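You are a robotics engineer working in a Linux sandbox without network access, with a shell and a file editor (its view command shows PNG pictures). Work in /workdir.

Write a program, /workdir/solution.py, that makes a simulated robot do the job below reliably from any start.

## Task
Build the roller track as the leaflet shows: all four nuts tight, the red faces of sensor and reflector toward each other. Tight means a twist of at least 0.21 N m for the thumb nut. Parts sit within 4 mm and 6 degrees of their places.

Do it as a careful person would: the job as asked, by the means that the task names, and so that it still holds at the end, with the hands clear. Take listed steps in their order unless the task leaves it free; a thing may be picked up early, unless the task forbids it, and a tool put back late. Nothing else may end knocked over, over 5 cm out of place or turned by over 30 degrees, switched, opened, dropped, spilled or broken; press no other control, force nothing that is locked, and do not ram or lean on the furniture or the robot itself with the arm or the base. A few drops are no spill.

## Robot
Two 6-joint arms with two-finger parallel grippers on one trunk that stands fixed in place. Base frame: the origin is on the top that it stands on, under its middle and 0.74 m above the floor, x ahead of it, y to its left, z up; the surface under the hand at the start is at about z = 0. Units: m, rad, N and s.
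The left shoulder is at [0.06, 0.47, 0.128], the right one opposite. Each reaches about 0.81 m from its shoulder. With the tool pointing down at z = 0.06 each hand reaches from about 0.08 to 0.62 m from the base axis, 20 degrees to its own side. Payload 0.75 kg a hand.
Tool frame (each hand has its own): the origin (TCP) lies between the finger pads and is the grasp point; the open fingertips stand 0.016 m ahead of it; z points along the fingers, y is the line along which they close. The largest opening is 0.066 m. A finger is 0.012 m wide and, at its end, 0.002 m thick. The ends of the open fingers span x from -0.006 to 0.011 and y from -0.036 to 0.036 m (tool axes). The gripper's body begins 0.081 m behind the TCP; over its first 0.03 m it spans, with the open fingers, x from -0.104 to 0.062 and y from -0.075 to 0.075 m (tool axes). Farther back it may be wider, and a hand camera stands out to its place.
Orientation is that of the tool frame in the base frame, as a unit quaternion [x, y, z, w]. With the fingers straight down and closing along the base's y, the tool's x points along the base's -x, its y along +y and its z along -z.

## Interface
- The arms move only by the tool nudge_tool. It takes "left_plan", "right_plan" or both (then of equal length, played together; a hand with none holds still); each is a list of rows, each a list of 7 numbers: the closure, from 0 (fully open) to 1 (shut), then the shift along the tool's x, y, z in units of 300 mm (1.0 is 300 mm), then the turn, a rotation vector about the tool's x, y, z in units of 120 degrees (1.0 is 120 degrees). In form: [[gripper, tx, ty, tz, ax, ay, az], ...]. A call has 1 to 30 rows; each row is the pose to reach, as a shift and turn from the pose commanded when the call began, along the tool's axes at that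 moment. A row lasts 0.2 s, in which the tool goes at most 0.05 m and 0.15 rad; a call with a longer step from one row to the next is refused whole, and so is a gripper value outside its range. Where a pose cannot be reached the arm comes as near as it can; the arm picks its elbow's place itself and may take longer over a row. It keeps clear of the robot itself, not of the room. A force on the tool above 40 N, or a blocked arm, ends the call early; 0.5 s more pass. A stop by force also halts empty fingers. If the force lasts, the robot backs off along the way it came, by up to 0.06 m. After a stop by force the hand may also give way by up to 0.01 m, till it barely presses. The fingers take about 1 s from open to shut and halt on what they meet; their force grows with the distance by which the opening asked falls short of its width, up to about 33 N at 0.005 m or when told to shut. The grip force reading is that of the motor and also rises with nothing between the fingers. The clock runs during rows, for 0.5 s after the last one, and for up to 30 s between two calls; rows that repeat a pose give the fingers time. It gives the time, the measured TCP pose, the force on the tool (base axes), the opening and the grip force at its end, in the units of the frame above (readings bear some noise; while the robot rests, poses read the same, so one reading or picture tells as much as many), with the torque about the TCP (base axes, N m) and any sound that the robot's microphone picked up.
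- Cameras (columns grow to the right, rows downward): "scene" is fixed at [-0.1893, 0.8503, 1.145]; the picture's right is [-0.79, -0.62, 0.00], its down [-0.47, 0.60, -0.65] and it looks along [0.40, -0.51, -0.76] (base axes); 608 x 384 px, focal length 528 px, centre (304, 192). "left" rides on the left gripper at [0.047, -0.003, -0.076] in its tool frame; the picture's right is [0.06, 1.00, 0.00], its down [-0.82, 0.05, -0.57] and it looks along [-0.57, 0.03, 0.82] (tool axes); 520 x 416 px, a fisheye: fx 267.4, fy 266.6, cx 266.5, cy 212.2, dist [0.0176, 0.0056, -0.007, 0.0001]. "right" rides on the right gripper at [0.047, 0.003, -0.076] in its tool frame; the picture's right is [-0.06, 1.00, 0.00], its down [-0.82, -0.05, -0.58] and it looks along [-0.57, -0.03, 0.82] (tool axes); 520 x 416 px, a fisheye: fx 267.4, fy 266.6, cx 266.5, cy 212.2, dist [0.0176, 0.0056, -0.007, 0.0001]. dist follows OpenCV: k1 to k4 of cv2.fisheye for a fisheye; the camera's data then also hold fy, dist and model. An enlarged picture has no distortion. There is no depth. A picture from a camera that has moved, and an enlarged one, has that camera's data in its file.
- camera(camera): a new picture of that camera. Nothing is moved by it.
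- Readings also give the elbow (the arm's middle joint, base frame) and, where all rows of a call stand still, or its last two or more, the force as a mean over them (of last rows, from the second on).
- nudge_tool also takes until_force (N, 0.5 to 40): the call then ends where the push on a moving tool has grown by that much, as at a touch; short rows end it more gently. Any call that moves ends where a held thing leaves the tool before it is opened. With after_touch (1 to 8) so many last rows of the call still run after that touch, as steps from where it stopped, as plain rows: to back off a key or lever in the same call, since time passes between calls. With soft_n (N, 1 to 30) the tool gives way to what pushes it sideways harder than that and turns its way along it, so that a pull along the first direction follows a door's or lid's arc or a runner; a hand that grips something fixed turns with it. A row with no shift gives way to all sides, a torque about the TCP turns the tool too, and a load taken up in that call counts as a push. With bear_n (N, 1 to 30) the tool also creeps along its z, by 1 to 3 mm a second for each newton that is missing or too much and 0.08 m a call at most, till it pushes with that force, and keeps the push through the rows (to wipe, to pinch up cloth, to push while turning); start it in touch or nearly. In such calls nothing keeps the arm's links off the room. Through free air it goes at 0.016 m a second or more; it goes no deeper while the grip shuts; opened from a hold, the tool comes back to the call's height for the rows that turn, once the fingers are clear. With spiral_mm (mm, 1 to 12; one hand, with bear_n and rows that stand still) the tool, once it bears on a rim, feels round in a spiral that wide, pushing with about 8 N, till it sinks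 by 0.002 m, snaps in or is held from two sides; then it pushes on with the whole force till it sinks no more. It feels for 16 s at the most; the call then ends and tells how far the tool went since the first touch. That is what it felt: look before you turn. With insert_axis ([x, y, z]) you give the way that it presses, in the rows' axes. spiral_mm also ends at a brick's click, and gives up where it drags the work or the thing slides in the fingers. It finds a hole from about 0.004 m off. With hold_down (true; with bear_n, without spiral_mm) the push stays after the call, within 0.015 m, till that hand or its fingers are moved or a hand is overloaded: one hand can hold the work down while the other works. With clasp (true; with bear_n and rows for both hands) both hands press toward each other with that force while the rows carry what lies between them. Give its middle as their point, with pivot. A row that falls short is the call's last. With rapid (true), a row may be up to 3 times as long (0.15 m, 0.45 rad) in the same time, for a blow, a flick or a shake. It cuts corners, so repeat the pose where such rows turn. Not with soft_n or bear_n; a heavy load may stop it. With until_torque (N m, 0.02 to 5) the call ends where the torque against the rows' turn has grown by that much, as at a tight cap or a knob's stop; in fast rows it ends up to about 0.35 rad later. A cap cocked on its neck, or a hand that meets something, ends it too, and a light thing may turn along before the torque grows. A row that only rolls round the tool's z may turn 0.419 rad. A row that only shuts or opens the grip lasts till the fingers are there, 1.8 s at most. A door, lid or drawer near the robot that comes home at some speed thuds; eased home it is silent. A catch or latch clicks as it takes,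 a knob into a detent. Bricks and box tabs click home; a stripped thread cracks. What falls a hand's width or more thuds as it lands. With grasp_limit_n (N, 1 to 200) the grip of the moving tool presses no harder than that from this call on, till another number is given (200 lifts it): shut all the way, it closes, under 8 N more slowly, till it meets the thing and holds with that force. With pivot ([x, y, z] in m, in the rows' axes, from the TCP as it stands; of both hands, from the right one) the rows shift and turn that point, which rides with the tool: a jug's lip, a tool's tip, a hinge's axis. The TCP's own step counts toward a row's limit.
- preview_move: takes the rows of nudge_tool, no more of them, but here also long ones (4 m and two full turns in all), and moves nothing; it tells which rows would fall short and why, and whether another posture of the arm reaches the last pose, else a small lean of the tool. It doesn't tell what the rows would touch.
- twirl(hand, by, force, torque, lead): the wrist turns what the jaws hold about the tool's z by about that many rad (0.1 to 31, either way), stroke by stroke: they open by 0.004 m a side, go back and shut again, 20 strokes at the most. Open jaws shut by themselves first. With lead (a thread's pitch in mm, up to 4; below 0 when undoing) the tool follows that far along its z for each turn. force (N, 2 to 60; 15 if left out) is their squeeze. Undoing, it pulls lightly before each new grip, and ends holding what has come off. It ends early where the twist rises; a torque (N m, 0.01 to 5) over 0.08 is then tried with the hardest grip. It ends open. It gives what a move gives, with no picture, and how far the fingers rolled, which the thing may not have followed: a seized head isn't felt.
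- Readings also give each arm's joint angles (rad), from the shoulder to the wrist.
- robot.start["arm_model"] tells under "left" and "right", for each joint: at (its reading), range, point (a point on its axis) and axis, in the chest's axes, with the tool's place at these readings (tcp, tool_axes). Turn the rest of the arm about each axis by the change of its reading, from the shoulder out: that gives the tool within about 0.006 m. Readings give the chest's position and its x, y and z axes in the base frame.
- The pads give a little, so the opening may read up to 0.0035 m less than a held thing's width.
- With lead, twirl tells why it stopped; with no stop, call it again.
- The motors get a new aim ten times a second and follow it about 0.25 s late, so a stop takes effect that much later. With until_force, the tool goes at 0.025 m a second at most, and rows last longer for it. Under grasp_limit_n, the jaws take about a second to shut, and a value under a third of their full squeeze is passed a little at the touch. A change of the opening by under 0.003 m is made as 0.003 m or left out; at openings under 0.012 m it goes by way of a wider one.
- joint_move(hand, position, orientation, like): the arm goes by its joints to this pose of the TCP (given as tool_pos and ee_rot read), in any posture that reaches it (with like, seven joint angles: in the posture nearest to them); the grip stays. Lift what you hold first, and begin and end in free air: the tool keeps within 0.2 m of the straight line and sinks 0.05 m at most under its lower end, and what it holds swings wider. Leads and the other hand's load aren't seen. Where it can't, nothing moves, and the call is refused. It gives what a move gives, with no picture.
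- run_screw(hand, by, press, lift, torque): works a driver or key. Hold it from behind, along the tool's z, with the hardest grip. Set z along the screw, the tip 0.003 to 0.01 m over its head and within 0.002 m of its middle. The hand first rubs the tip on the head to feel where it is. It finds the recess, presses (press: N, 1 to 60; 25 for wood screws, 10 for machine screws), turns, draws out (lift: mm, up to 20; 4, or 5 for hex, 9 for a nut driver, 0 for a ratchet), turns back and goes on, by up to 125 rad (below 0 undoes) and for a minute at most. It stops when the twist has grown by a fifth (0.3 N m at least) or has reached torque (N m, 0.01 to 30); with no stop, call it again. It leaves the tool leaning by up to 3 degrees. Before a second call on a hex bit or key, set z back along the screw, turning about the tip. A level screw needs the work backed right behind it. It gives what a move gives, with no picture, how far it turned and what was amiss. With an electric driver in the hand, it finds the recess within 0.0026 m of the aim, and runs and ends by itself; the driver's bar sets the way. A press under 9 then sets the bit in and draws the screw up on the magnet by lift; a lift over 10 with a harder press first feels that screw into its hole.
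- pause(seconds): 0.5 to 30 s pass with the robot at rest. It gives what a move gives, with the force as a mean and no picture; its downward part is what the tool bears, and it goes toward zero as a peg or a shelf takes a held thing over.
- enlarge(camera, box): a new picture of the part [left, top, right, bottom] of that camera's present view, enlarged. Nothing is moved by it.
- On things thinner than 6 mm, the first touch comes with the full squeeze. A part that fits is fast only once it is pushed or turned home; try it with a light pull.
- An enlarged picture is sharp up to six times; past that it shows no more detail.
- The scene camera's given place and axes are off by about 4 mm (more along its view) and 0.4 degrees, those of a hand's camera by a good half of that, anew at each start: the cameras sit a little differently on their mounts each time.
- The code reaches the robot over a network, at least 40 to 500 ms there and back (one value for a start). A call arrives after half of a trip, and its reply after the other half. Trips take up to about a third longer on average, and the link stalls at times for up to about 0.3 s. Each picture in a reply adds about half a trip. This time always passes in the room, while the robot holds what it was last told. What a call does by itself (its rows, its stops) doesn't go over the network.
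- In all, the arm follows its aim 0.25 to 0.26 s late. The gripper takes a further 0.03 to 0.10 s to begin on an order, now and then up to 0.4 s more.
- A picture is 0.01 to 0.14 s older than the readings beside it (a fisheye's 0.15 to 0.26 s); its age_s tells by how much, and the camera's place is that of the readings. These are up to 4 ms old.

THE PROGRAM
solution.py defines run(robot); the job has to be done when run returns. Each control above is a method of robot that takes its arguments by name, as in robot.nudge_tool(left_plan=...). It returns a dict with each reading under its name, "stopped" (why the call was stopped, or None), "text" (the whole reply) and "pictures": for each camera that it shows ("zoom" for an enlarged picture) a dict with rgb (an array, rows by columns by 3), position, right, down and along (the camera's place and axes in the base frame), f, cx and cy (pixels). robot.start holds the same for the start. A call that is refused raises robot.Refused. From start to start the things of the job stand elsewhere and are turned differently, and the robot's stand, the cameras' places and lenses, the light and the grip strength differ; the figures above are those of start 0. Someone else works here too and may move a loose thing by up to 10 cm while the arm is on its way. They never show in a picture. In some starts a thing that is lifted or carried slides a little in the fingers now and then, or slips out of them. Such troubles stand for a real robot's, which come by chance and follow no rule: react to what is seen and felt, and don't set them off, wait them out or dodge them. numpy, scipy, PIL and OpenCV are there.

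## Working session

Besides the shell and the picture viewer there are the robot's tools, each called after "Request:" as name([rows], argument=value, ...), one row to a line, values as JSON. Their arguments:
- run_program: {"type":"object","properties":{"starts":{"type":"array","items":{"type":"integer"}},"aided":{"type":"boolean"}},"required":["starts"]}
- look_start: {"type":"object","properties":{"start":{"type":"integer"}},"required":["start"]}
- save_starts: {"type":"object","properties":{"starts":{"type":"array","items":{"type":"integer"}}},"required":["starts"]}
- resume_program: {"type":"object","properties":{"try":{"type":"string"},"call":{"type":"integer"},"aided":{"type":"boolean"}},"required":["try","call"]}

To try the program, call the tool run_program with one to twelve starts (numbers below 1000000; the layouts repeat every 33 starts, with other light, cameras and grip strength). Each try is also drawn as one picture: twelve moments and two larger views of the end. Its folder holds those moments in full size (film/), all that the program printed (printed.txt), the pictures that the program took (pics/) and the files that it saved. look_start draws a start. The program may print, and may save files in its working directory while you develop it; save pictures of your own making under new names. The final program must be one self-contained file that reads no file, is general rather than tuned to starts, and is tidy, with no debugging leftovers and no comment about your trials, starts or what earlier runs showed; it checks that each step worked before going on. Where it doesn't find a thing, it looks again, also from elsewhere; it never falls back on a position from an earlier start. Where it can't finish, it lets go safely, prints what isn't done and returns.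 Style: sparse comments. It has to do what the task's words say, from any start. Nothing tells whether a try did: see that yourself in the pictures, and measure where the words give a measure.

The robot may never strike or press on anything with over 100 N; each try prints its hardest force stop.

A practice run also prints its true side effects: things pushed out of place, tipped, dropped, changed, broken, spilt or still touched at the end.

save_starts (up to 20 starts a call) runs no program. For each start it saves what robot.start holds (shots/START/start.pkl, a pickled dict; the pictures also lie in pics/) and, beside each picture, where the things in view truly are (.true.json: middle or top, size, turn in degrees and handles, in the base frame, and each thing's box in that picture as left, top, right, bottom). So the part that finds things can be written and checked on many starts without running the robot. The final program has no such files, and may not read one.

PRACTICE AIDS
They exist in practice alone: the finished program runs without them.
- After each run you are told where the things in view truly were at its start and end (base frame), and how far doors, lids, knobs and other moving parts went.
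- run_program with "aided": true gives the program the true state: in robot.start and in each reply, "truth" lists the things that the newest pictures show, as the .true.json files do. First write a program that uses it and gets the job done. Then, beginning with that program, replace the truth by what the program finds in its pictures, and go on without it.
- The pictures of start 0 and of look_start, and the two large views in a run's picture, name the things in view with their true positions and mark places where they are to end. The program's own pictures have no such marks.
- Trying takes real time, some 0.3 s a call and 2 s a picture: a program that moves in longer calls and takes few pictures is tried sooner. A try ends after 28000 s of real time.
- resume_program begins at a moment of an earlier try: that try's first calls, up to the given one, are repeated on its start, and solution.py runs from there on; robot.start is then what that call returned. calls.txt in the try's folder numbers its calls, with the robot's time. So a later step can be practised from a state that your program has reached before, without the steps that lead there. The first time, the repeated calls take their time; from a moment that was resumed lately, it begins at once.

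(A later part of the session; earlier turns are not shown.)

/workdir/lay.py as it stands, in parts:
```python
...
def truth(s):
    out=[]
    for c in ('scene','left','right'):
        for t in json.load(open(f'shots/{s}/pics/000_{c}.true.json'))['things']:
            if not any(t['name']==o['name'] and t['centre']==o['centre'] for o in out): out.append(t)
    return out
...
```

```bash
cd /workdir; cat src/a_base.py src/b_vision.py
```

```text
"""Builds the roller track: the arms calibrate themselves on the base plate, find the parts and fit them in order."""
import itertools

import cv2
import numpy as np
from scipy.spatial.transform import Rotation

PI = np.pi
UP = np.array([0.0, 0.0, 1.0])


class Failed(Exception):
    """A step that could not be done."""


# ---------------------------------------------------------------- geometry

def pose(p=(0, 0, 0), R=None):
    T = np.eye(4)
    T[:3, 3] = p
    if R is not None:
        T[:3, :3] = R
    return T


def shift(x=0.0, y=0.0, z=0.0):
    return pose((x, y, z))


def rot_x(a):
    c, s = np.cos(a), np.sin(a)
    return np.array([[1, 0, 0, 0], [0, c, -s, 0], [0, s, c, 0], [0, 0, 0, 1.0]])


def rot_y(a):
    c, s = np.cos(a), np.sin(a)
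    return np.array([[c, 0, s, 0], [0, 1, 0, 0], [-s, 0, c, 0], [0, 0, 0, 1.0]])


def rot_z(a):
    c, s = np.cos(a), np.sin(a)
    return np.array([[c, -s, 0, 0], [s, c, 0, 0], [0, 0, 1, 0], [0, 0, 0, 1.0]])


def planar(x, y, z, yaw):
    return shift(x, y, z) @ rot_z(yaw)


def inv(T):
    R = T[:3, :3].T
    return pose(-R @ T[:3, 3], R)


def apply(T, P):
    return np.asarray(P) @ T[:3, :3].T + T[:3, 3]


def exp6(v):
    return pose(v[:3], cv2.Rodrigues(np.array(v[3:6], float))[0])


def log6(T):
    return np.r_[T[:3, 3], Rotation.from_matrix(T[:3, :3]).as_rotvec()]


def blend(A, B, t):
    return A @ exp6(log6(inv(A) @ B) * t)


def yaw_of(T):
    return np.arctan2(T[1, 0], T[0, 0])


def wrap(a, period=2 * PI):
    return (a + period / 2) % period - period / 2


def norm(v):
    return np.linalg.norm(v, axis=-1)


def unit(v):
    return v / (norm(v)[..., None] + 1e-12)


DOWN = rot_y(PI)

# -------------------------------------------------------------- kinematics

UPPER, CRANK, FORE, HAND = 0.3, 0.05955, 0.3, 0.1998
Q_LOW = np.array([-3.0, -1.7, 0.36, -2.0, 0.15, -2.95])
Q_HIGH = np.array([3.0, 1.2, 2.95, 2.0, 2.14, 2.95])


def shoulder(side):
    return np.array([0.06, 0.47 * side, 0.128])


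def forward(side, q):
    T = pose(shoulder(side)) @ rot_z(-side * q[0]) @ rot_y(q[1]) @ shift(CRANK, 0, UPPER) @ rot_y(q[2])
    return T @ shift(z=FORE) @ rot_z(-side * q[3]) @ rot_y(q[4]) @ rot_z(-side * q[5]) @ shift(z=HAND)


def inverse(side, T):
    w = T[:3, 3] - T[:3, 2] * HAND - shoulder(side)
    heading, r = np.arctan2(w[1], w[0]), np.hypot(w[0], w[1])
    upper, crank = np.hypot(UPPER, CRANK), np.arctan2(CRANK, UPPER)
    c = (w @ w - upper ** 2 - FORE ** 2) / (2 * upper * FORE)
    if abs(c) > 1:
        return None
    bend = np.arccos(c)
    q1 = np.arctan2(r, w[2]) - np.arctan2(FORE * np.sin(bend), upper + FORE * c) - crank
    M = (rot_z(heading) @ rot_y(q1 + bend + crank)).T @ pose(R=T[:3, :3])
    return np.array([-side * heading, q1, bend + crank, -side * np.arctan2(M[1, 2], M[0, 2]),
                     np.arccos(np.clip(M[2, 2], -1, 1)), -side * np.arctan2(M[2, 1], -M[2, 0])])


def jacobian(f, x, step=1e-5):
    y = f(x)
    return np.array([(f(x + step * e) - y) / step for e in np.eye(len(x))]).T


def friction(q):
    """Middle and half width of the band in which a joint's command may lie while the joint rests."""
    lever = CRANK * np.cos(q[1]) + UPPER * np.sin(q[1]) + FORE * np.sin(q[1] + q[2]) + 0.06 * np.sin(q[1] + q[2] + q[4])
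    return (np.array([0, 0.002 - 0.04 * lever, -0.009, 0, 0, 0]),
            np.array([0.003, 0.001 + 0.027 * lever, 0.007, 0.0025, 0.004, 0.003]))


class Arm:
    """One arm. Its poses are true poses: the readings corrected by the calibrated joint offsets."""

    def __init__(self, robot, name):
        self.robot, self.name = robot, name
        self.side = 1 if name == "left" else -1
        self.offsets = np.zeros(6)
        self.mount = np.zeros(6)
        self.closure = 0.0
        self.held = None
        self.bench = None
        self.read(robot.start)
        self.command = self.q + friction(self.q)[0]

    def read(self, reply):
        self.read_pose = pose(reply[self.name + "_tool_pos"], Rotation.from_quat(reply[self.name + "_ee_rot"]).as_matrix())
        q = np.delete(reply[self.name + "_joint angles"], 2)
        error = lambda x: log6(inv(self.read_pose) @ forward(self.side, x)) * [1, 1, 1, 0.15, 0.15, 0.15]
        J = jacobian(error, q)
        self.q = q - np.linalg.solve(J.T @ J + 0.002 * np.eye(6), J.T @ error(q))
        self.opening = reply[self.name + "_opening"]
        self.force = np.array(reply[self.name + "_contact_force"])

    @property
    def tool(self):
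        return forward(self.side, self.q + self.offsets)

    def solve(self, T, margin=0.0):
        q = inverse(self.side, T)
        if q is None:
            return None
        q = q - self.offsets
        return q if np.all(q > Q_LOW + margin) and np.all(q < Q_HIGH - margin) else None

    def send(self, commands, closures=None, **options):
        """Plays joint commands as rows; steps too long for a row are divided."""
        closures = [self.closure] * len(commands) if closures is None else closures
        rows, last = [], self.command
        for q, closure in zip(commands, closures):
            q = np.clip(q, Q_LOW - 0.05, Q_HIGH + 0.04)
            step = log6(inv(forward(self.side, last)) @ forward(self.side, q))
            n = int(max(norm(step[:3]) / 0.046, norm(step[3:]) / 0.138)) + 1
            rows += [(last + (q - last) * (i + 1) / n, closure) for i in range(n)]
            last = q
        for k in range(0, len(rows), 30):
            start = inv(forward(self.side, self.command))
            plan = [[float(c), *(log6(start @ forward(self.side, q)) / ([0.3] * 3 + [2 * PI / 3] * 3)).tolist()]
                    for q, c in rows[k:k + 30]]
            reply = self.robot.nudge_tool(**{self.name + "_plan": plan}, **options)
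            self.command, self.closure = rows[k:k + 30][-1]
            self.read(reply)
            if reply["stopped"]:
                self.command = self.q
                return reply["stopped"]
        return None

    def follow(self, path, closure=None, free=True, rest=1):
        """Runs through joint targets, leading each joint by its friction. With free, nothing is expected to be touched."""
        middle, band = friction(self.q)
        lead = np.clip((self.command - self.q - middle) / band, -1, 1)
        commands, last, before = [], self.q, self.q
        for q in path:
            turned = np.abs(q - last) > 0.0007
            lead = np.where(turned, np.sign(q - last), lead)
            last = np.where(turned, q, last)
            middle, band = friction(q)
            commands.append(last + middle + lead * band)
        commands += commands[-1:] * rest
        stopped = self.send(commands, None if closure is None else [closure] * len(commands))
        if free and not stopped:
            middle, band = friction(self.q)
            moved = np.abs(self.q - before) > 0.002
            slack = np.clip((self.command - self.q - middle) / band, -1, 1)
            self.command = self.q + middle + band * np.where(moved, lead, slack)
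        return stopped

    def line(self, T, step=0.03, start=None):
        """Joint targets along the straight way to T, easing in and out."""
        start = self.tool if start is None else start
        way = log6(inv(start) @ T)
        n = int(max(norm(way[:3]) / step, norm(way[3:]) / 0.09) * 1.3) + 1
        path = [inverse(self.side, blend(start, T, ease((i + 1) / n))) for i in range(n)]
        if any(q is None for q in path):
            raise Failed("a pose is out of the %s arm's reach" % self.name)
        return [q - self.offsets for q in path]

    def sweep(self, q0, q1):
        """Joint targets from q0 to q1, evenly in the joints."""
        poses = [forward(self.side, q0 + (q1 - q0) * t) for t in np.linspace(0, 1, 5)]
        steps = np.array([log6(inv(a) @ b) for a, b in zip(poses, poses[1:])])
        n = int(4 * max(norm(steps[:, :3]).max() / 0.04, norm(steps[:, 3:]).max() / 0.125) * 1.25) + 1
        return [q0 + (q1 - q0) * ease((i + 1) / n) for i in range(n)]

    def settle(self, T, tolerance=0.0008, tries=4):
        """Corrects the pose in free air until the readings agree with T."""
        for _ in range(tries):
            error = log6(inv(T) @ self.tool)
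            if norm(error[:3] * [1, 1, 0.4]) < tolerance and norm(error[3:] * [0.4, 0.4, 1]) < tolerance * 8:
                break
            short = self.line(T)[-1] - self.q
            middle, band = friction(self.q)
            gap = self.command - self.q - middle
            slack = np.maximum(band * [0.5, 0.7, 0.5, 0.3, 0.3, 0.3] - np.sign(short) * gap, 0)
            change = 0.8 * short + np.sign(short) * slack * (np.abs(short) > 0.0012)
            self.send([self.command + change * k for k in (0.6, 0.9, 1)])
            self.anchor()

    def anchor(self):
        """In free air the command lies within the friction band: this keeps its estimate from drifting."""
        middle, band = friction(self.q)
        self.command = self.q + middle + np.clip(self.command - self.q - middle, -band, band)


def ease(t):
    """Progress that speeds up in the first fifth of the time and slows down in the last."""
    if t < 0.2:
        return t * t / 0.32
    return 1 - (1 - t) ** 2 / 0.32 if t > 0.8 else (t - 0.1) / 0.8

# ------------------------------------------------------------------ vision

def ramp(v, low, high):
    return np.clip((v - low) / (high - low), 0, 1)


def bench_colour(pictures):
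    """The colour of the green bench top in a camera; all other colours are judged against it."""
    c = np.concatenate([cv2.blur(p[:200, 60:-60].astype(np.float32), (5, 5))[::3, ::3].reshape(-1, 3) for p in pictures]) + 2
    red, blue = np.log(c[:, 0] / c[:, 1]), np.log(c[:, 2] / c[:, 1])
    green = -(red + blue) / 2
    plain = (np.abs(red - blue) < 0.35) & (green < 0.42) & (c[:, 1] > 0.55 * np.percentile(c[:, 1], 85))
    pick = plain & (np.abs(green - np.percentile(green[plain], 75)) < 0.03)
    return np.median(c[pick], axis=0)


def tones(c):
    """Redness, blueness and lightness of colours that are given relative to the bench top."""
    c = np.log(c + 0.04)
    return c[..., 0] - c[..., 1], c[..., 2] - c[..., 1], c.mean(-1)


COLOURS = {
    "bench": lambda r, b, light: ramp(np.hypot(r, b), 0.075, 0.035) * ramp(light, -1.2, -0.8),
    "greenish": lambda r, b, light: ramp(np.hypot(r, b), 0.17, 0.07) * ramp(light, -1.0, -0.6),
    "plate": lambda r, b, light: ramp(np.hypot(r - 0.02, b - 0.135), 0.075, 0.04),
    "grey": lambda r, b, light: ramp(np.hypot(r - 0.105, b - 0.09), 0.09, 0.05),
    "white": lambda r, b, light: COLOURS["grey"](r, b, light) * ramp(light, -0.3, 0.0),
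    "steel": lambda r, b, light: COLOURS["grey"](r, b, light) * ramp(light, -0.55, 0.1),
    "black": lambda r, b, light: COLOURS["grey"](r, b, light) * ramp(light, -0.15, -0.35),
    "yellow": lambda r, b, light: ramp(b, -0.2, -0.35) * ramp(r, 0.34, 0.27),
    "orange": lambda r, b, light: ramp(r, 0.3, 0.42) * ramp(b, -0.06, -0.16),
    "red": lambda r, b, light: ramp(r, 0.3, 0.45) * ramp(b, -0.16, -0.06),
    "warm": lambda r, b, light: ramp(r, 0.15, 0.4),
    "blue": lambda r, b, light: ramp(b - r, 0.22, 0.38),
    "any": lambda r, b, light: np.ones_like(r)}


def colour(kind, c):
    """How well colours relative to the bench top fit a class, from 0 to 1."""
    return COLOURS[kind](*tones(c))


class View:
    """A picture of a hand camera. Its pose follows the arm's calibration."""

    def __init__(self, arm, picture):
        self.arm, self.q, self.opening = arm, arm.q, arm.opening
        self.rgb = picture["rgb"]
        self.image = cv2.GaussianBlur(self.rgb.astype(np.float32), (0, 0), 0.7)
        self.focal = np.array([picture["f"], picture.get("fy", picture["f"])])
        self.centre = np.array([picture["cx"], picture["cy"]]) - 0.5
        self.dist = picture.get("dist")
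        axes = Rotation.from_matrix(np.array([picture[k] for k in ("right", "down", "along")]).T).as_matrix()
        self.on_tool = inv(forward(arm.side, arm.q)) @ pose(picture["position"], axes)
        self.update()

    def placed(self, offsets, mount):
        return forward(self.arm.side, self.q + offsets) @ self.on_tool @ exp6(mount)

    def update(self):
        self.tool = forward(self.arm.side, self.q + self.arm.offsets)
        self.T = self.placed(self.arm.offsets, self.arm.mount)
        self.free = np.zeros(self.rgb.shape[:2], np.uint8)
        cv2.circle(self.free, tuple(int(c) for c in self.centre), int(self.focal[0]), 255, -1)
        for finger in fingers(self.opening):
            self.cover(apply(self.tool, finger))

    def project(self, P):
        Q = (P - self.T[:3, 3]) @ self.T[:3, :3]
        r = np.hypot(Q[..., 0], Q[..., 1]) + 1e-9
        t = np.minimum(np.arctan2(r, Q[..., 2]), 1.5)
        k, t2 = self.dist, t * t
        scale = t * (1 + t2 * (k[0] + t2 * (k[1] + t2 * (k[2] + t2 * k[3])))) / r
        return Q[..., :2] * scale[..., None] * self.focal + self.centre

    def cover(self, outline, margin=3):
        """Marks a closed outline in space as hiding what lies behind it."""
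        dense = np.concatenate([np.linspace(a, b, 8) for a, b in zip(outline, np.roll(outline, -1, 0))])
        pixels = [np.round(self.project(dense)).astype(np.int32)]
        cv2.fillPoly(self.free, pixels, 0)
        cv2.polylines(self.free, pixels, True, 0, 2 * margin)

    def lookup(self, image, uv):
        flat = uv.reshape(-1, 2).astype(np.float32)
        count = len(flat)
        grid = np.pad(flat, ((0, -count % 256 or 256 * (count == 0)), (0, 0))).reshape(-1, 256, 2)
        values = cv2.remap(image, grid, None, cv2.INTER_LINEAR)
        return values.reshape(-1, *image.shape[2:])[:count].reshape(*uv.shape[:-1], *image.shape[2:])

    def colours(self, uv):
        return self.lookup(self.image, uv) / self.arm.bench

    def sees(self, uv):
        return self.lookup(self.free, uv) > 250


def fingers(opening):
    """Outlines of the fingers in the tool frame, as the hand's camera sees them."""
    shape = np.array([[-0.001, 0, 0.016], [0.009, 0, 0.016], [0.009, 0.002, 0.016], [0.017, 0.022, -0.028], [0.027, 0.026, -0.04],
                      [0.027, 0.03, -0.06], [0.03, 0.06, -0.075], [-0.02, 0.03, -0.08], [-0.028, 0.007, -0.06], [-0.029, 0.0055, -0.043]])
    return [(shape + [0, opening / 2, 0]) * [1, s, 1] for s in (1, -1)]


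class Edges:
    """Points on the edges of a thing, with their directions and the colours to be seen inside and outside."""

    def __init__(self):
        self.parts = []

    def add(self, points, along, outward, inside, outside="any"):
        points = np.atleast_2d(points)
        self.parts.append((points, np.broadcast_to(along, points.shape), np.broadcast_to(outward, points.shape), inside, outside))

    def line(self, a, b, outward, inside, outside="any", step=0.004):
        a, b = np.asarray(a, float), np.asarray(b, float)
        n = max(1, int(norm(b - a) / step))
        self.add(a + (b - a) * ((np.arange(n) + 0.5) / n)[:, None], unit(b - a), outward, inside, outside)

    def polygon(self, corners, z, inside, outside="any", step=0.004):
        corners = np.c_[corners, np.full(len(corners), z)]
        for a, b in zip(corners, np.roll(corners, -1, 0)):
            self.line(a, b, np.cross(unit(b - a), UP), inside, outside, step)

    def box(self, eye, low, high, inside, outside="any", step=0.004, rounding=0.0003):
        """The silhouette of a box with rounded edges as seen from eye."""
        ends = np.array([np.add(low, rounding), np.subtract(high, rounding)])
        for i, j, k in ((0, 1, 2), (1, 2, 0), (2, 0, 1)):
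            for m, n in itertools.product((0, 1), repeat=2):
                if ((eye[j] - ends[m, j]) * (2 * m - 1) > 0) != ((eye[k] - ends[n, k]) * (2 * n - 1) > 0):
                    line = ends.copy()
                    line[:, j], line[:, k] = ends[m, j], ends[n, k]
                    outward = unit(np.cross(line[1] - line[0], eye - line[0]))
                    outward *= np.sign(outward[j] * (2 * m - 1) + outward[k] * (2 * n - 1))
                    self.line(*(line + rounding * outward), outward, inside, outside, step)

    def rod(self, eye, a, b, radius, inside, outside="any", step=0.004):
        """The two long silhouettes of a cylinder."""
        along = unit(b - a)
        toward = eye - a - along * ((eye - a) @ along)
        lean = min(radius / norm(toward), 1.0)
        for s in (1, -1):
            outward = unit(toward) * lean + s * np.cross(along, unit(toward)) * np.sqrt(1 - lean ** 2)
            self.line(a + radius * outward, b + radius * outward, outward, inside, outside, step)

    def hole(self, centre, radius, count=10):
        a = np.arange(count) * 2 * PI / count
        outward = np.c_[np.cos(a), np.sin(a), 0 * a]
        self.add(centre + radius * outward, np.cross(UP, outward), outward, "dark")

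    def arrays(self):
        points, along, outward = (np.concatenate([p[i] for p in self.parts]) for i in range(3))
        cues = np.concatenate([[p[3] + " " + p[4]] * len(p[0]) for p in self.parts])
        return points, along, outward, cues


def hidden(eye, points, boxes):
    """Which points lie behind one of the boxes (pose, low corner, high corner), seen from eye."""
    behind = np.zeros(len(points), bool)
    for T, low, high in boxes:
        back = inv(T)
        start = apply(back, eye)
        way = apply(back, points) - start
        way[np.abs(way) < 1e-9] = 1e-9
        a, b = (low - start) / way, (high - start) / way
        enter, leave = np.minimum(a, b).max(1), np.maximum(a, b).min(1)
        behind |= (enter < leave) & (enter > 0) & (enter < 0.995)
    return behind


def trace(view, edges, T, reach, boxes=()):
    """Searches across each visible model edge. Gives points, pixels found, normals and their quality."""
    points, along, outward, cues = edges(apply(inv(T), view.T[:3, 3])).arrays()
    uv = view.project(apply(T, points))
    keep = view.sees(uv)
    keep[keep] = ~hidden(view.T[:3, 3], apply(T, points[keep]), boxes)
    points, along, outward, cues, uv = points[keep], along[keep], outward[keep], cues[keep], uv[keep]
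    tangent = unit(view.project(apply(T, points + along * 1e-4)) - uv)
    normal = tangent[:, ::-1] * [1, -1]
    normal *= np.where(((view.project(apply(T, points + outward * 1e-4)) - uv) * normal).sum(1) < 0, -1, 1)[:, None]
    step, pad = 0.5, 5
    s = np.arange(-int(reach / step) - pad, int(reach / step) + pad + 1) * step
    line = uv[:, None] + s[:, None] * normal[:, None]
    c = sum(view.colours(line + k * tangent[:, None]) for k in (-1.2, 0, 1.2)) / 3
    change = norm(c[:, pad + 2:2 - pad] - c[:, pad - 2:-2 - pad])
    fits = np.zeros_like(change)
    for cue in np.unique(cues):
        inside, outside = cue.split()
        rows = cues == cue
        inner, outer = c[rows, :-2 * pad], c[rows, 2 * pad:]
        if inside == "light":
            fits[rows] = ramp(tones(inner)[2] - tones(outer)[2], 0.05, 0.25)
        elif inside == "dark":
            fits[rows] = ramp(tones(outer)[2] - tones(inner)[2], 0.05, 0.25)
        elif inside == "any":
            fits[rows] = ramp(norm(inner - outer) / norm(inner + outer + 0.1), 0.03, 0.1)
        else:
            fits[rows] = np.maximum(colour(inside, inner) - 0.8 * colour(inside, outer), 0)
        fits[rows] *= colour(outside, outer)
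    peak = np.zeros_like(change, bool)
    peak[:, 1:-1] = (change[:, 1:-1] >= change[:, :-2]) & (change[:, 1:-1] > change[:, 2:])
    s, line = s[pad:-pad], line[:, pad:-pad]
    quality = fits * peak * view.sees(line) * ramp(change, 0.02, 0.08)
    best = np.clip((quality * np.sqrt(change) * np.exp(-0.7 * (s / reach) ** 2)).argmax(1), 1, len(s) - 2)
    i = np.arange(len(best))
    a, b, d = change[i, best - 1], change[i, best], change[i, best + 1]
    found = s[best] + step * np.clip((a - d) / (2 * np.minimum(a - 2 * b + d, -1e-6)), -1, 1)
    return points, uv + found[:, None] * normal, normal, quality[i, best]


class Fit:
    """The pose that brings a model's edges onto those in the views, starting from a guess with covariance."""

    def __init__(self, views, edges, guess, covariance, reaches=(7, 4, 2.5), boxes=()):
        prior = np.linalg.inv(covariance)
        T = guess
        for reach in reaches:
            found = [(view, *trace(view, edges, T, reach, boxes)) for view in views]
            for _ in range(3):
                misses, rows, qualities = [], [], []
                for view, points, pixels, normal, quality in found:
                    at = [(view.project(apply(T, points + d)) * normal).sum(1) for d in np.r_[[[0, 0, 0]], np.eye(3) * 1e-5]]
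                    slope = (np.array(at[1:]) - at[0]).T / 1e-5
                    misses.append(at[0] - (pixels * normal).sum(1))
                    rows.append(np.c_[slope, np.cross(points, slope)])
                    qualities.append(quality)
                miss, J, quality = np.concatenate(misses), np.concatenate(rows), np.concatenate(qualities)
                weight = quality / (1 + (miss / (0.3 * reach)) ** 2) ** 2 / (0.6 + 0.25 * reach) ** 2
                self.information, self.pull = J.T @ (J * weight[:, None]), J.T @ (miss * weight)
                step = -np.linalg.solve(self.information + prior, self.pull + prior @ log6(inv(guess) @ T))
                self.pull = self.pull + self.information @ step
                T = T @ exp6(step)
        self.T = T
        self.seen = len(miss)
        self.points = np.concatenate([f[1] for f in found])
        self.agree = quality * ramp(np.abs(miss), 2.0, 1.0)
        self.support = self.agree.sum()
        self.score = self.support / max(self.seen, 1)
        self.covariance = np.linalg.inv(self.information + prior)


def wobble(view, T, distance=0.0003, angle=0.002):
    """The uncertainty of a view's own pose, expressed as a covariance of the pose T."""
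    C = inv(T) @ view.T
    A = np.eye(6)
    A[:3, 3:] = np.cross(np.eye(3), C[:3, 3])
    return A @ spread(*[distance] * 3, *[angle] * 3) @ A.T


def spread(*sigmas):
    return np.diag(np.square(sigmas))


class Grid:
    """A raster over the bench; rows run along x and columns along y."""

    def __init__(self, low, high, cell):
        self.low, self.cell = np.array(low), cell
        x, y = np.meshgrid(np.arange(low[0], high[0], cell), np.arange(low[1], high[1], cell), indexing="ij")
        self.xy = np.stack([x, y], -1)

    def at(self, z):
        return np.concatenate([self.xy, np.full(self.xy.shape[:2] + (1,), z)], -1)

    def paint(self, view, z):
        """The view's colours on the level z, and how well it sees each cell."""
        points = self.at(z)
        uv = view.project(points)
        ray = view.T[:3, 3] - points
        steep = ray[..., 2] / norm(ray)
        return view.colours(uv), (view.sees(uv) * ramp(steep, 0.4, 0.9) * (0.3 / norm(ray))).astype(np.float32)

    def share(self, views, z, kind):
        """How much of a colour class the views see on the level z, and how well they see each cell."""
        total, weights = 0.0, 0.0
        for view in views:
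            c, weight = self.paint(view, z)
            total, weights = total + colour(kind, c) * weight, weights + weight
        return total / (weights + 1e-3), weights

    def stencil(self, rectangles, yaw):
        """A kernel that takes the weighted means over rectangles (x0, x1, y0, y1, weight) turned by yaw."""
        n = int(max(np.hypot(max(map(abs, r[:2])), max(map(abs, r[2:4]))) for r in rectangles) / self.cell) + 2
        i, j = np.mgrid[-n:n + 1, -n:n + 1] * self.cell
        x, y = i * np.cos(yaw) + j * np.sin(yaw), j * np.cos(yaw) - i * np.sin(yaw)
        kernel = np.zeros(x.shape)
        for x0, x1, y0, y1, weight in rectangles:
            area = np.clip(np.minimum(x - x0, x1 - x) / self.cell + 0.5, 0, 1) * np.clip(np.minimum(y - y0, y1 - y) / self.cell + 0.5, 0, 1)
            kernel += weight * area / area.sum()
        return kernel.astype(np.float32)

    def match(self, image, rectangles, yaw):
        return cv2.filter2D(image.astype(np.float32), -1, self.stencil(rectangles, yaw), borderType=cv2.BORDER_CONSTANT)

    def peaks(self, scores, yaws, count, least, apart):
        """The best (score, x, y, yaw) in a stack of score maps, one for each yaw."""
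        scores = np.array(scores)
        best, which = scores.max(0), scores.argmax(0)
        found = []
        while len(found) < count:
            at = np.unravel_index(best.argmax(), best.shape)
            if best[at] < least:
                break
            yaw = yaws[which[at]]
            found.append((float(best[at]), *self.xy[at], yaw))
            d = self.xy - self.xy[at]
            best[(np.abs(d @ [np.cos(yaw), np.sin(yaw)]) < apart[0]) & (np.abs(d @ [-np.sin(yaw), np.cos(yaw)]) < apart[1])] = -9
        return found
```

```bash
cd /workdir; cat src/c_calib.py src/d_parts.py; cat exp3.py off.py spy.py; cat t17.py
```

```text
# ------------------------------------------- the base plate and calibration
# Plate frame: origin amid the four studs at bench level, x along the flow, y toward the sensor's side.

PLATE_TOP, STUD_TOP = 0.012, 0.080
PLATE_LOW, PLATE_HIGH = np.array([-0.15, -0.105, 0.0]), np.array([0.225, 0.105, PLATE_TOP])
STUDS = [(x, y) for y in (0.088, -0.088) for x in (-0.125, 0.125)]
LETTERING = [np.array(outline) / 1000 for outline in (
    [(-64.2, 9.2), (-77.5, 9.2), (-77.5, -8.8), (-73.6, -8.8), (-73.6, -2.1), (-64.3, -2.1), (-64.3, 0.8), (-73.6, 0.8), (-73.6, 6.3), (-64.2, 6.3)],
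    [(-61.3, 9.2), (-61.3, -8.8), (-47.8, -8.8), (-47.8, -5.8), (-57.5, -5.8), (-57.5, 9.2)],
    [(-36.6 + 9.3 * np.cos(a), 0.1 + 9.5 * np.sin(a)) for a in np.arange(14) * PI / 7],
    [(-36.6 + 5.4 * np.cos(a), 0.2 - 6.4 * np.sin(a)) for a in np.arange(10) * PI / 5],
    [(-26.2, 9.2), (-21.4, -8.8), (-17, -8.8), (-13.8, 4.6), (-10.6, -8.8), (-6, -8.8), (-1.3, 9.2), (-5.2, 9.2), (-8.2, -4.2), (-11.4, 9.2), (-15.8, 9.2), (-19.2, -4.6), (-22.2, 9.2)],
    [(80, 0), (47.8, 16), (47.8, 4), (7.8, 4), (7.8, -4), (47.8, -4), (47.8, -16)])]


def plate_edges(eye):
    edges = Edges()
    for outline in LETTERING:
        edges.polygon(outline, PLATE_TOP, "light", step=0.005)
    corners = np.array([(-0.1497, -0.1047), (0.2247, -0.1047), (0.2247, 0.1047), (-0.1497, 0.1047)])
    for a, b in zip(corners, np.roll(corners, -1, 0)):
        outward = np.cross(np.r_[unit(b - a), 0], UP)
        z = 0.0006 if (eye[:2] - a) @ outward[:2] > 0 else PLATE_TOP - 0.0005
        edges.line([*a, z], [*b, z], outward, "dark", "greenish", step=0.005)
    return edges


def plate_candidates(view):
    """Rough poses of the plate in a view whose own pose is still uncertain."""
    grid = Grid((0.08, -0.62), (0.62, 0.42), 0.004)
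    c, weight = grid.paint(view, PLATE_TOP)
    seen = weight > 0
    plate, bench, white = (colour(kind, c) * seen for kind in ("plate", "bench", "white"))
    body = [(-0.14, 0.215, -0.095, 0.095, 1.0), (-0.14, 0.215, 0.11, 0.14, -0.2), (-0.14, 0.215, -0.14, -0.11, -0.2),
            (-0.185, -0.155, -0.1, 0.1, -0.2), (0.23, 0.26, -0.1, 0.1, -0.1)]
    mark = [(-0.078, 0.075, -0.009, 0.009, 0.5), (-0.078, 0.075, 0.018, 0.03, -0.25), (-0.078, 0.075, -0.03, -0.018, -0.25)]
    yaws = -PI / 2 + np.radians(np.arange(-15, 16, 3))
    scores = [grid.match(plate - bench, body, a) + grid.match(white, mark, a) for a in yaws]
    return [planar(x, y, 0, yaw) for _, x, y, yaw in grid.peaks(scores, yaws, 3, 0.1, (0.02, 0.02))]


class Calibration:
    """Estimates the plate's pose and both arms' joint offsets and camera mounts from views of the plate."""

    ARM_SIGMA = [0.015, 0.008, 0.008, 0.05, 0.05, 0.05, 0.002, 0.002, 0.0025, 0.003, 0.003, 0.003]

    def __init__(self, arms):
        self.arms = arms
        self.records = []
        self.centre = np.r_[0.34, 0.0, -PI / 2, np.zeros(24)]
        self.sigma = np.r_[0.3, 0.5, 0.3, self.ARM_SIGMA, self.ARM_SIGMA]
        self.x = self.centre.copy()
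        self.covariance = spread(*self.sigma)

    @property
    def plate(self):
        return planar(self.x[0], self.x[1], 0, self.x[2])

    def expected(self, view, x):
        """The plate's pose in the view's camera frame."""
        own = x[3:].reshape(2, 12)[self.arms.index(view.arm)]
        return inv(view.placed(own[:6], own[6:])) @ planar(x[0], x[1], 0, x[2])

    def slopes(self, view):
        back = inv(self.expected(view, self.x))
        return jacobian(lambda x: log6(back @ self.expected(view, x)), self.x)

    def measure(self, view, boxes=()):
        """Fits the plate in a view, searching as widely as the calibration is still uncertain."""
        view.update()
        J = self.slopes(view)
        covariance = J @ self.covariance @ J.T + wobble(view, self.plate)
        if np.trace(covariance[:2, :2]) < 0.004 ** 2:
            fit = Fit([view], plate_edges, self.plate, covariance, (6, 3.5, 2), boxes)
            return fit if fit.support > 40 and fit.score > 0.4 else None
        loose = covariance + spread(0.01, 0.01, 0.002, 0.01, 0.01, 0.03)
        fits = [Fit([view], plate_edges, T, loose, (16, 12, 9, 6, 4, 3), boxes) for T in plate_candidates(view) + [self.plate]]
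        fit = Fit([view], plate_edges, max(fits, key=lambda f: f.support).T, loose, (4, 2.5, 2), boxes)
        lettering = fit.agree[np.all(np.abs(fit.points[:, :2]) < [0.1, 0.03], axis=1)].sum()
        return fit if lettering > 35 and fit.score > 0.45 else None

    def add(self, view, boxes=()):
        fit = self.measure(view, boxes)
        if fit:
            spoil = np.linalg.inv(2 * np.eye(6) + fit.information @ wobble(view, fit.T, 0.0002, 0.0007))
            self.records.append([view, inv(fit.T) @ view.T, spoil @ fit.information, spoil @ fit.pull, None])
            self.solve()
        return fit

    def solve(self):
        for _ in range(3):
            H = np.diag(self.sigma ** -2.0)
            g = H @ (self.x - self.centre)
            for record in self.records:
                if record[4] is None or len(self.records) <= 8:
                    record[4] = self.slopes(record[0])
                view, back, information, pull, J = record
                miss = log6(back @ self.expected(view, self.x))
                trust = 1 / max(1.0, miss @ information @ miss / 15) if len(self.records) > 5 else 1.0
                H += trust * J.T @ information @ J
                g += trust * J.T @ (information @ miss + pull)
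            step = np.linalg.solve(H, g)
            self.x = self.x - step
            if np.abs(step).max() < 0.001:
                break
        self.covariance = np.linalg.inv(H)
        for arm, own in zip(self.arms, self.x[3:].reshape(2, 12)):
            arm.offsets, arm.mount = own[:6], own[6:]


# ---------------------------------------------------------------- the parts
# A part's frame lies in the middle of its underside, x along its length; a red face looks along +y.

SIZES = {"rail": (0.28, 0.018, 0.04), "strip": (0.28, 0.018, 0.016), "roller": (0.188, 0.028, 0.028),
         "brake roller": (0.188, 0.028, 0.028), "nut": (0.032, 0.032, 0.018), "end stop": (0.1, 0.02, 0.062),
         "sensor": (0.034, 0.022, 0.075), "reflector": (0.034, 0.022, 0.075)}
SLOTS = np.arange(-2, 3) * 0.048
ROLLER_RADIUS, ROLLER_BODY, ROLLER_CAP = 0.014, 0.075, 0.0045
TIP = np.array([0.004, 0.0, 0.016])


class Part:
    def __init__(self, kind, T):
        self.kind, self.T = kind, T
        self.size = np.array(SIZES[kind])
        self.low, self.high = self.size * [-0.5, -0.5, 0], self.size * [0.5, 0.5, 1]
        self.round = "roller" in kind
        self.fitted = False

    @property
    def middle(self):
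        return apply(self.T, self.size * [0, 0, 0.5])

    def boxes(self, T=None):
        T = self.T if T is None else T
        if self.round:
            return [(T, np.array([-ROLLER_BODY, -0.014, 0]), np.array([ROLLER_BODY, 0.014, 0.024])),
                    (T, np.array([-0.094, -0.004, 0.01]), np.array([0.094, 0.004, 0.018]))]
        return [(T, self.low, self.high)]

    def hull(self):
        """Points on the part's surface, about 12 mm apart."""
        points = []
        for _, low, high in self.boxes():
            axes = [np.linspace(a, b, int((b - a) / 0.014) + 2) for a, b in zip(low, high)]
            points.append(np.stack(np.meshgrid(*axes), -1).reshape(-1, 3))
        return np.concatenate(points)

    def edges(self, eye):
        edges = Edges()
        if self.round:
            roller_edges(edges, eye, "orange" if self.kind == "brake roller" else "any")
        elif self.kind == "nut":
            nut_edges(edges, eye)
        elif self.kind == "rail":
            rail_edges(edges, eye)
        elif self.kind == "strip":
            edges.box(eye, self.low, self.high, "yellow")
            for x in (-0.125, 0.125):
                edges.hole(np.array([x, 0, self.size[2]]), 0.005)
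        else:
            paint = {"end stop": "red", "sensor": "blue", "reflector": "any"}[self.kind]
            edges.box(eye, self.low, self.high, paint, step=0.003, rounding=0.0018)
        return edges


def roller_edges(edges, eye, paint):
    centre, x = np.array([0, 0, ROLLER_RADIUS]), np.array([1.0, 0, 0])
    body = ROLLER_BODY - ROLLER_CAP
    edges.rod(eye, centre - body * x, centre + body * x, ROLLER_RADIUS, paint)
    facing = np.arctan2(eye[2] - centre[2], eye[1]) + np.linspace(-1, 1, 9)
    outward = np.c_[0 * facing, np.cos(facing), np.sin(facing)]
    for s in (1, -1):
        rim = centre + ROLLER_RADIUS * outward
        edges.add(rim + s * body * x, np.cross(x, outward), -s * x, "dark")
        if s * eye[0] < ROLLER_BODY:
            edges.add(rim + s * ROLLER_BODY * x, np.cross(x, outward), s * x, "dark")
        hidden_length = max(0.0, 0.011 * (ROLLER_BODY - s * eye[0]) / norm(eye[1:] - centre[1:]))
        if hidden_length < 0.014:
            edges.rod(eye, centre + s * (ROLLER_BODY + hidden_length + 0.002) * x, centre + s * 0.093 * x, 0.0034, "any", step=0.003)
            edges.add(centre + s * 0.094 * x + 0.0034 * outward[3:6], np.cross(x, outward[3:6]), s * x, "any")


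def nut_edges(edges, eye):
    a = np.arange(48) * PI / 24
    outline = (0.0146 + 0.0014 * np.cos(6 * a))[:, None] * np.c_[np.cos(a), np.sin(a), 0 * a]
    along = unit(np.roll(outline, -1, 0) - np.roll(outline, 1, 0))
    outward = np.cross(along, UP)
    sight = unit(eye - outline)
    near, radial = (sight * outward).sum(1) > 0, (sight * unit(outline)).sum(1) > 0
    outline[:, 2] = np.where(near, 0.0005, 0.0168)
    clear = near == radial
    edges.add(outline[clear], along[clear], outward[clear], "dark")
    edges.hole(np.array([0, 0, 0.018]), 0.004, 12)


def rail_edges(edges, eye):
    cuts = np.r_[-0.14, np.add.outer(SLOTS, [-0.0065, 0.0065]).ravel(), 0.14].reshape(-1, 2)
    for a, b in cuts:
        edges.polygon([(a, -0.009), (b, -0.009), (b, 0.009), (a, 0.009)], 0.04, "any")
    if abs(eye[1]) > 0.015:
        s = np.sign(eye[1])
        edges.line((-0.14, 0.009 * s, 0), (0.14, 0.009 * s, 0), (0, s, -1), "any", step=0.008)
    for x in (-0.125, 0.125):
        edges.hole(np.array([x, 0, 0.04]), 0.005)


import pickle
def hover(x, y, z, yaw=0.0, tilt=0.0):
    return planar(x, y, z, yaw) @ DOWN @ rot_y(-tilt)
def run(robot):
    out=[]; views=[]
    arms=[Arm(robot,'left'),Arm(robot,'right')]
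    C=Calibration(arms)
    def go(a,T):
        q=a.solve(T,.03)
        if q is None: return False
        st=a.follow(a.sweep(a.q,q),rest=2)
        if st: print('stopped',st)
        return True
    def look(a,tag,p=None):
        p=p or robot.camera(camera=a.name)['pictures'][a.name]
        out.append((a.name,a.q,tag,a.opening,p,None)); views.append(View(a,p))
        a.bench=bench_colour([v.rgb for v in views if v.arm is a][:4])
        return views[-1]
    def park(a): go(a,hover(.25,.42*a.side,.27))
    for a in arms: look(a,'start',robot.start['pictures'][a.name])
    for a in arms:
        go(a,hover(.31,.14*a.side,.27)); look(a,'first')
    for v in views[::-1]: C.add(v)
    if not C.records:
        print('no plate')
    x0,y0=C.x[:2]
    park(arms[1])
    for a in arms:
        s=a.side
        for dx,dy,z,yaw,tilt in ((-.03,.1,.2,-90,8),(.015,.1,.14,-130,0),(-.07,.06,.14,-45,0),(-.05,.05,.15,30,0),(-.12,.1,.2,0,-10),(-.02,.08,.17,-20,20)):
            for extra in np.arange(0,.4,.02):
                if go(a,hover(x0+dx,y0-.03+s*(dy+extra),z,np.radians(yaw)*s,np.radians(tilt))):
                    C.add(look(a,'cal')); break
        x0,y0=C.x[:2]
        for dx,dy,z,tilt in ((-.17,.17,.27,0),(0,.2,.27,0),(.11,.22,.29,10),(.14,.42,.29,8),(0,.42,.28,0),(-.14,.42,.28,0)):
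            for extra in np.arange(0,.4,.02):
                if go(a,hover(max(x0+dx,.17),y0+s*(dy+extra),z,0,np.radians(tilt))) or go(a,hover(max(x0+dx,.17)+extra,y0+s*dy,z,0,np.radians(tilt))):
                    look(a,'survey'); break
        park(a)
    print(np.round(C.x[:3],3),len(C.records),len(views))
    pickle.dump(out,open('log.pkl','wb'))
from lib import *
import pickle,glob,json,time,os
from lay import truth
np.set_printoptions(suppress=True,linewidth=190,precision=1)
NAMES={'slotted rail':'rail','guide strip':'strip','plain roller':'roller','brake roller':'brake roller','thumb nut':'nut','end stop':'end stop','light sensor':'sensor','reflector':'reflector'}
def true_parts(things):
    out=[]
    for t in things:
        k=NAMES.get(t['name'])
        if k: out.append(Part(k,planar(*t['centre'][:2],max(0,t['centre'][2]-SIZES[k][2]/2) if 'roller' in k else 0,np.radians(t['yaw'])+(PI/2 if 'roller' in k or k=='end stop' else 0))))
    return out
class FakeArm:
    def __init__(s,n): s.name=n; s.side=1 if n=='left' else -1; s.offsets=np.zeros(6); s.mount=np.zeros(6)
def load(f):
    L=[l for l in pickle.load(open(f,'rb')) if l[0] in('left','right')]
    arms=[FakeArm('left'),FakeArm('right')]; views=[]
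    for n,q,tag,op,p,e in L:
        a=arms[n=='right']; a.q=q; a.opening=op; views.append(View(a,p)); views[-1].tag=tag if isinstance(tag,str) else ''
    for a in arms: a.bench=bench_colour([v.rgb for v in views if v.arm is a and v.tag in('survey','start','first','')])
    return arms,views
def draw(v,edges=None,T=None,im=None,col=(0,0,255),sc=1):
    if im is None:
        im=np.clip(v.rgb/v.arm.bench*[150,180,150],0,255).astype('u1')[...,::-1].copy()
        im[v.free==0]//=2
        if sc!=1: im=cv2.resize(im,None,fx=sc,fy=sc,interpolation=cv2.INTER_CUBIC)
    if edges is not None:
      for u in v.project(apply(T,edges(apply(inv(T),v.T[:3,3])).arrays()[0])): cv2.circle(im,tuple(np.int32(np.round((u+.5)*sc-.5))),0 if sc<3 else 1,col,-1)
    return im
def crop(v,im,P,h,sc):
    c=np.int32((v.project(np.array(P))+.5)*sc); im=cv2.copyMakeBorder(im,*[h]*4,cv2.BORDER_CONSTANT); c=np.clip(c,0,[520*sc,416*sc])
    return im[c[1]:c[1]+2*h,c[0]:c[0]+2*h]
def tile(ims,cols,f='v/a.png',sc=1):
    ims=list(ims)
    while len(ims)%cols: ims.append(ims[0]*0)
    im=np.vstack([np.hstack(ims[k:k+cols]) for k in range(0,len(ims),cols)])
    cv2.imwrite(f,im if sc==1 else cv2.resize(im,None,fx=sc,fy=sc,interpolation=cv2.INTER_AREA))
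def calibrated(s):
    f=sorted(glob.glob(f'runs/*_start{s}/log.pkl'))[-1]
    arms,views=load(f); c=f[:-7]+'cal.npz'; C=Calibration(arms)
    if os.path.exists(c):
        d=np.load(c); C.x,C.covariance=d['x'],d['c']
        for arm,own in zip(arms,C.x[3:].reshape(2,12)): arm.offsets,arm.mount=own[:6],own[6:]
    else:
        order=views[:4][::-1]+views[4:] if views[0].tag else [views[i] for i in (4,14,15,5,16,6,17,7,18,8,19,9,3,13,0,1,2,10,11,12)]
        for v in order: C.add(v)
        np.savez(c,x=C.x,c=C.covariance)
    for v in views: v.update()
    return arms,views,C
SURVEYED=(0,2,3,4,7,8,9,10,12,13,15,16); OLD=(1,5,6,17,21,22,30)
def aligned(s,views):
    f=f'v/align{s}.npy'; P=true_parts(truth(s))
    if not os.path.exists(f):
        A=[]
        for p in P:
            if p.kind not in('nut','end stop'): continue
            for v in views:
                if norm(v.T[:3,3]-p.middle)<.45 and v.sees(v.project(apply(p.T,p.hull()))).all():
                    t=Fit([v],p.edges,p.T,spread(.006,.006,.0001,.001,.001,.03),(14,9,5,3,2)); e=t.T[:3,3]-p.T[:3,3]
                    if t.score>.55: A+=[[1,0,-p.T[1,3],e[0]],[0,1,p.T[0,3],e[1]]]
        A=np.array(A); np.save(f,np.linalg.lstsq(A[:,:3],A[:,3],rcond=None)[0])
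    x=np.load(f)
    for p in P: p.T=planar(x[0],x[1],0,x[2])@p.T
    return P
import pickle as _pickle, time as _time
class Spy:
    def __init__(s,robot):
        s.robot=robot; s.start=robot.start; s.Refused=robot.Refused; s.log=[]
    def __getattr__(s,name):
        if name.startswith('_'): raise AttributeError(name)
        f=getattr(s.robot,name)
        def call(**kw):
            r=f(**kw)
            s.log.append((name,kw,{k:v for k,v in r.items() if k!='pictures'},{c:{k:v for k,v in p.items() if k!='rgb'} for c,p in (r.get('pictures') or {}).items()}))
            if r.get('stopped'): print('  !call',len(s.log),name,str(r['stopped'])[:110])
            return r
        return call
    def dump(s): _pickle.dump(s.log,open('calls.pkl','wb'))
from off import *
ims=[]
for s in (3,12):
    arms,views,C=calibrated(s); g=Grid((0.0,C.x[1]-.75),(.8,C.x[1]+.75),.0035)
    t=time.time()
    f=lambda z,k: g.share(views,z,k)[0][::-1,::-1]
    ims+=[np.dstack([f(.012,'plate'),f(0,'bench'),f(.018,'black')]),np.dstack([f(.035,'steel')]*3),np.dstack([f(.04,'white')]*3),np.dstack([f(.075,'blue'),f(.075,'white'),f(.062,'red')])]
    print(time.time()-t)
tile([np.uint8(i*255) for i in ims],4)
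```

View /workdir/start0/pics/000_scene.png

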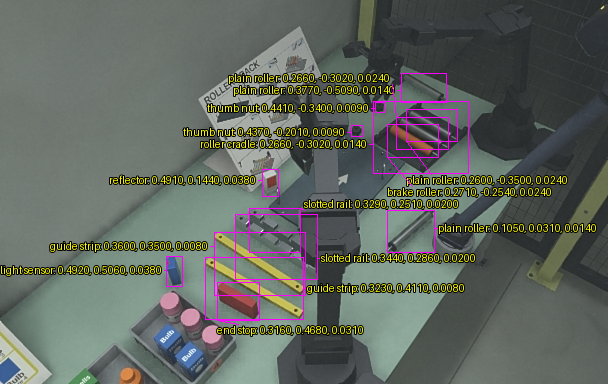

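View /workdir/v/a.png

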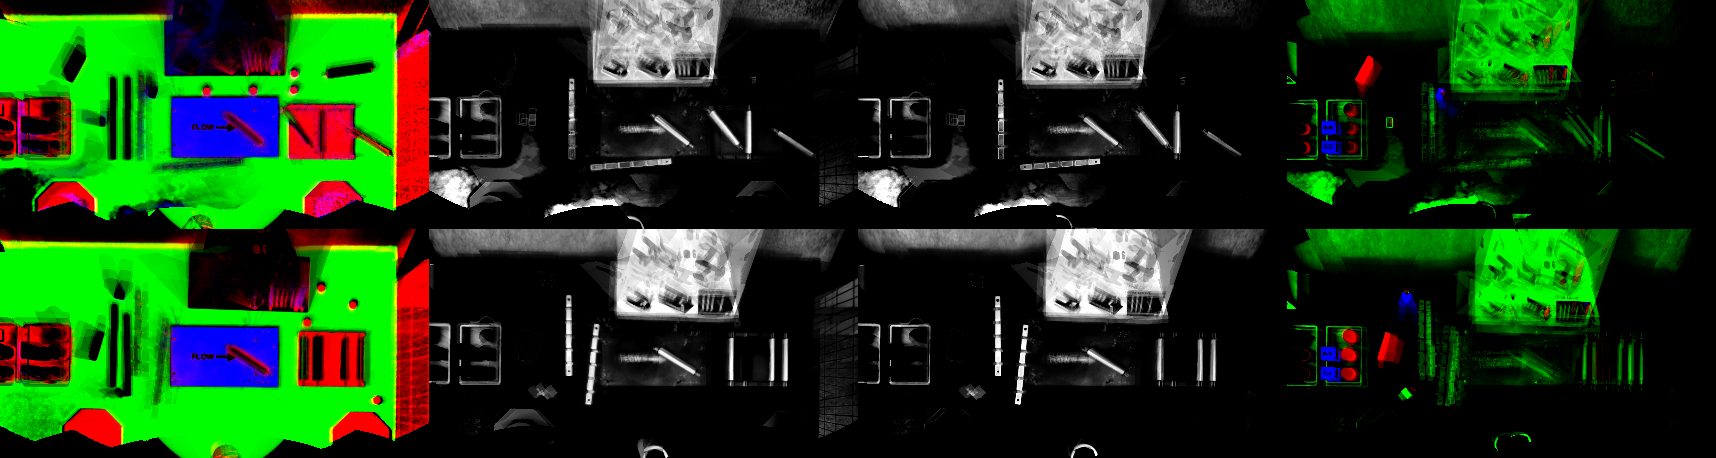

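```bash
cd /workdir; cat lay.py mont.py; python -c "
from lay import truth
for t in truth(3): print({k:(v if not isinstance(v,float) else round(v,3)) for k,v in t.items() if k in ('name','centre','size','yaw')})
"; ls runs
```

```text
import json,pickle,numpy as np,cv2,glob
def truth(s):
    out=[]
    for c in ('scene','left','right'):
        for t in json.load(open(f'shots/{s}/pics/000_{c}.true.json'))['things']:
            if not any(t['name']==o['name'] and t['centre']==o['centre'] for o in out): out.append(t)
    return out
if __name__=='__main__':
  col={'slotted rail':(200,200,200),'guide strip':(0,220,220),'plain roller':(150,150,150),'brake roller':(0,120,255),'light sensor':(255,100,0),'reflector':(255,255,255),'end stop':(0,0,255),'thumb nut':(255,0,255),'roller cradle':(80,80,80)}
  tiles=[];names=set()
  for s in range(32):
    d=pickle.load(open(f'shots/{s}/start.pkl','rb'))
    p=d['pictures']['scene']
    S=230
    W,H=int(1.9*S),int(0.9*S)
    ys=0.95-np.arange(W)/S; xs=0.8-np.arange(H)/S
    X,Y=np.meshgrid(xs,ys,indexing='ij')
    P=np.stack([X,Y,0*X+0.005],-1)-p['position']
    u=p['f']*(P@p['right'])/(P@p['along'])+p['cx']; v=p['f']*(P@p['down'])/(P@p['along'])+p['cy']
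    im=cv2.remap(p['rgb'][...,::-1].copy(),u.astype('f'),v.astype('f'),cv2.INTER_LINEAR)
    T=truth(s)
    for t in T:
        names.add(t['name'])
        c=np.array(t['centre'][:2]);a=np.radians(t['yaw']);R=np.array([[np.cos(a),-np.sin(a)],[np.sin(a),np.cos(a)]])
        q=np.array([[1,1],[1,-1],[-1,-1],[-1,1]])*np.array(t['size'][:2])/2@R.T+c
        cv2.polylines(im,[np.int32(np.stack([(0.95-q[:,1])*S,(0.8-q[:,0])*S],1))],True,col.get(t['name'],(0,255,0)),1)
    for y in (.47,-.47): cv2.circle(im,(int((0.95-y)*S),int((0.8-.06)*S)),int(.58*S),(0,255,0),1)
    cv2.putText(im,f'{s} n{len(T)}',(3,14),0,0.5,(0,255,255),1)
    tiles.append(im)
    print(s,np.round(p['position'],2),d['left_tool_pos'],d['right_tool_pos'])
  print(names)
  for k in range(2):
    cv2.imwrite(f'v/lay{k}.png',np.vstack([np.hstack(tiles[16*k+4*r:16*k+4*r+4]) for r in range(4)]))
import sys,cv2,numpy as np
# usage: mont.py out cols scale files...
out,cols,sc=sys.argv[1],int(sys.argv[2]),float(sys.argv[3])
ims=[cv2.imread(f) for f in sys.argv[4:]]
h=max(i.shape[0] for i in ims); w=max(i.shape[1] for i in ims)
rows=(len(ims)+cols-1)//cols
M=np.zeros((rows*h,cols*w,3),np.uint8)
for k,(i,f) in enumerate(zip(ims,sys.argv[4:])):
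    i=i.copy()
    cv2.putText(i,f.split('/')[-1][:-4],(3,12),0,0.45,(0,255,255),1)
    M[k//cols*h:k//cols*h+i.shape[0],k%cols*w:k%cols*w+i.shape[1]]=i
cv2.imwrite(out,cv2.resize(M,None,fx=sc,fy=sc,interpolation=cv2.INTER_CUBIC if sc>1 else cv2.INTER_AREA))
{'name': 'slotted rail', 'centre': [0.22, -0.011, 0.02], 'size': [0.28, 0.018, 0.04], 'yaw': 94.0}
{'name': 'guide strip', 'centre': [0.38, 0.249, 0.008], 'size': [0.28, 0.018, 0.016], 'yaw': 0.0}
{'name': 'slotted rail', 'centre': [0.38, 0.197, 0.02], 'size': [0.28, 0.018, 0.04], 'yaw': 0.0}
{'name': 'guide strip', 'centre': [0.38, 0.301, 0.008], 'size': [0.28, 0.018, 0.016], 'yaw': 0.0}
{'name': 'plain roller', 'centre': [0.351, -0.343, 0.02], 'size': [0.028, 0.188, 0.028], 'yaw': -52.0}
{'name': 'plain roller', 'centre': [0.299, -0.593, 0.017], 'size': [0.028, 0.188, 0.028], 'yaw': -32.0}
{'name': 'plain roller', 'centre': [0.339, -0.156, 0.026], 'size': [0.028, 0.188, 0.028], 'yaw': -39.0}
{'name': 'brake roller', 'centre': [0.542, -0.522, 0.014], 'size': [0.028, 0.188, 0.028], 'yaw': -172.0}
{'name': 'plain roller', 'centre': [0.333, -0.428, 0.024], 'size': [0.028, 0.188, 0.028], 'yaw': -90.0}
{'name': 'light sensor', 'centre': [0.471, 0.16, 0.038], 'size': [0.034, 0.022, 0.075], 'yaw': -18.0}
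{'name': 'reflector', 'centre': [0.37, 0.339, 0.038], 'size': [0.034, 0.022, 0.075], 'yaw': 178.0}
{'name': 'end stop', 'centre': [0.559, 0.429, 0.031], 'size': [0.02, 0.1, 0.062], 'yaw': 61.0}
{'name': 'thumb nut', 'centre': [0.477, -0.027, 0.009], 'size': [0.032, 0.032, 0.018], 'yaw': 25.0}
{'name': 'thumb nut', 'centre': [0.479, -0.331, 0.009], 'size': [0.032, 0.032, 0.018], 'yaw': -15.0}
{'name': 'thumb nut', 'centre': [0.478, -0.19, 0.009], 'size': [0.032, 0.032, 0.018], 'yaw': 53.0}
{'name': 'thumb nut', 'centre': [0.537, -0.334, 0.009], 'size': [0.032, 0.032, 0.018], 'yaw': -66.0}
002_start1
004_start3
005_start3
006_start0
007_start2
007_start5
008_start3
009_start3
010_start3
011_start1
011_start17
011_start21
011_start22
011_start30
011_start4
011_start5
011_start6
011_start9
012_start6
013_start0
013_start10
013_start12
013_start13
013_start15
013_start16
013_start2
013_start3
013_start4
013_start7
013_start8
013_start9
014_start6
015_start6
```

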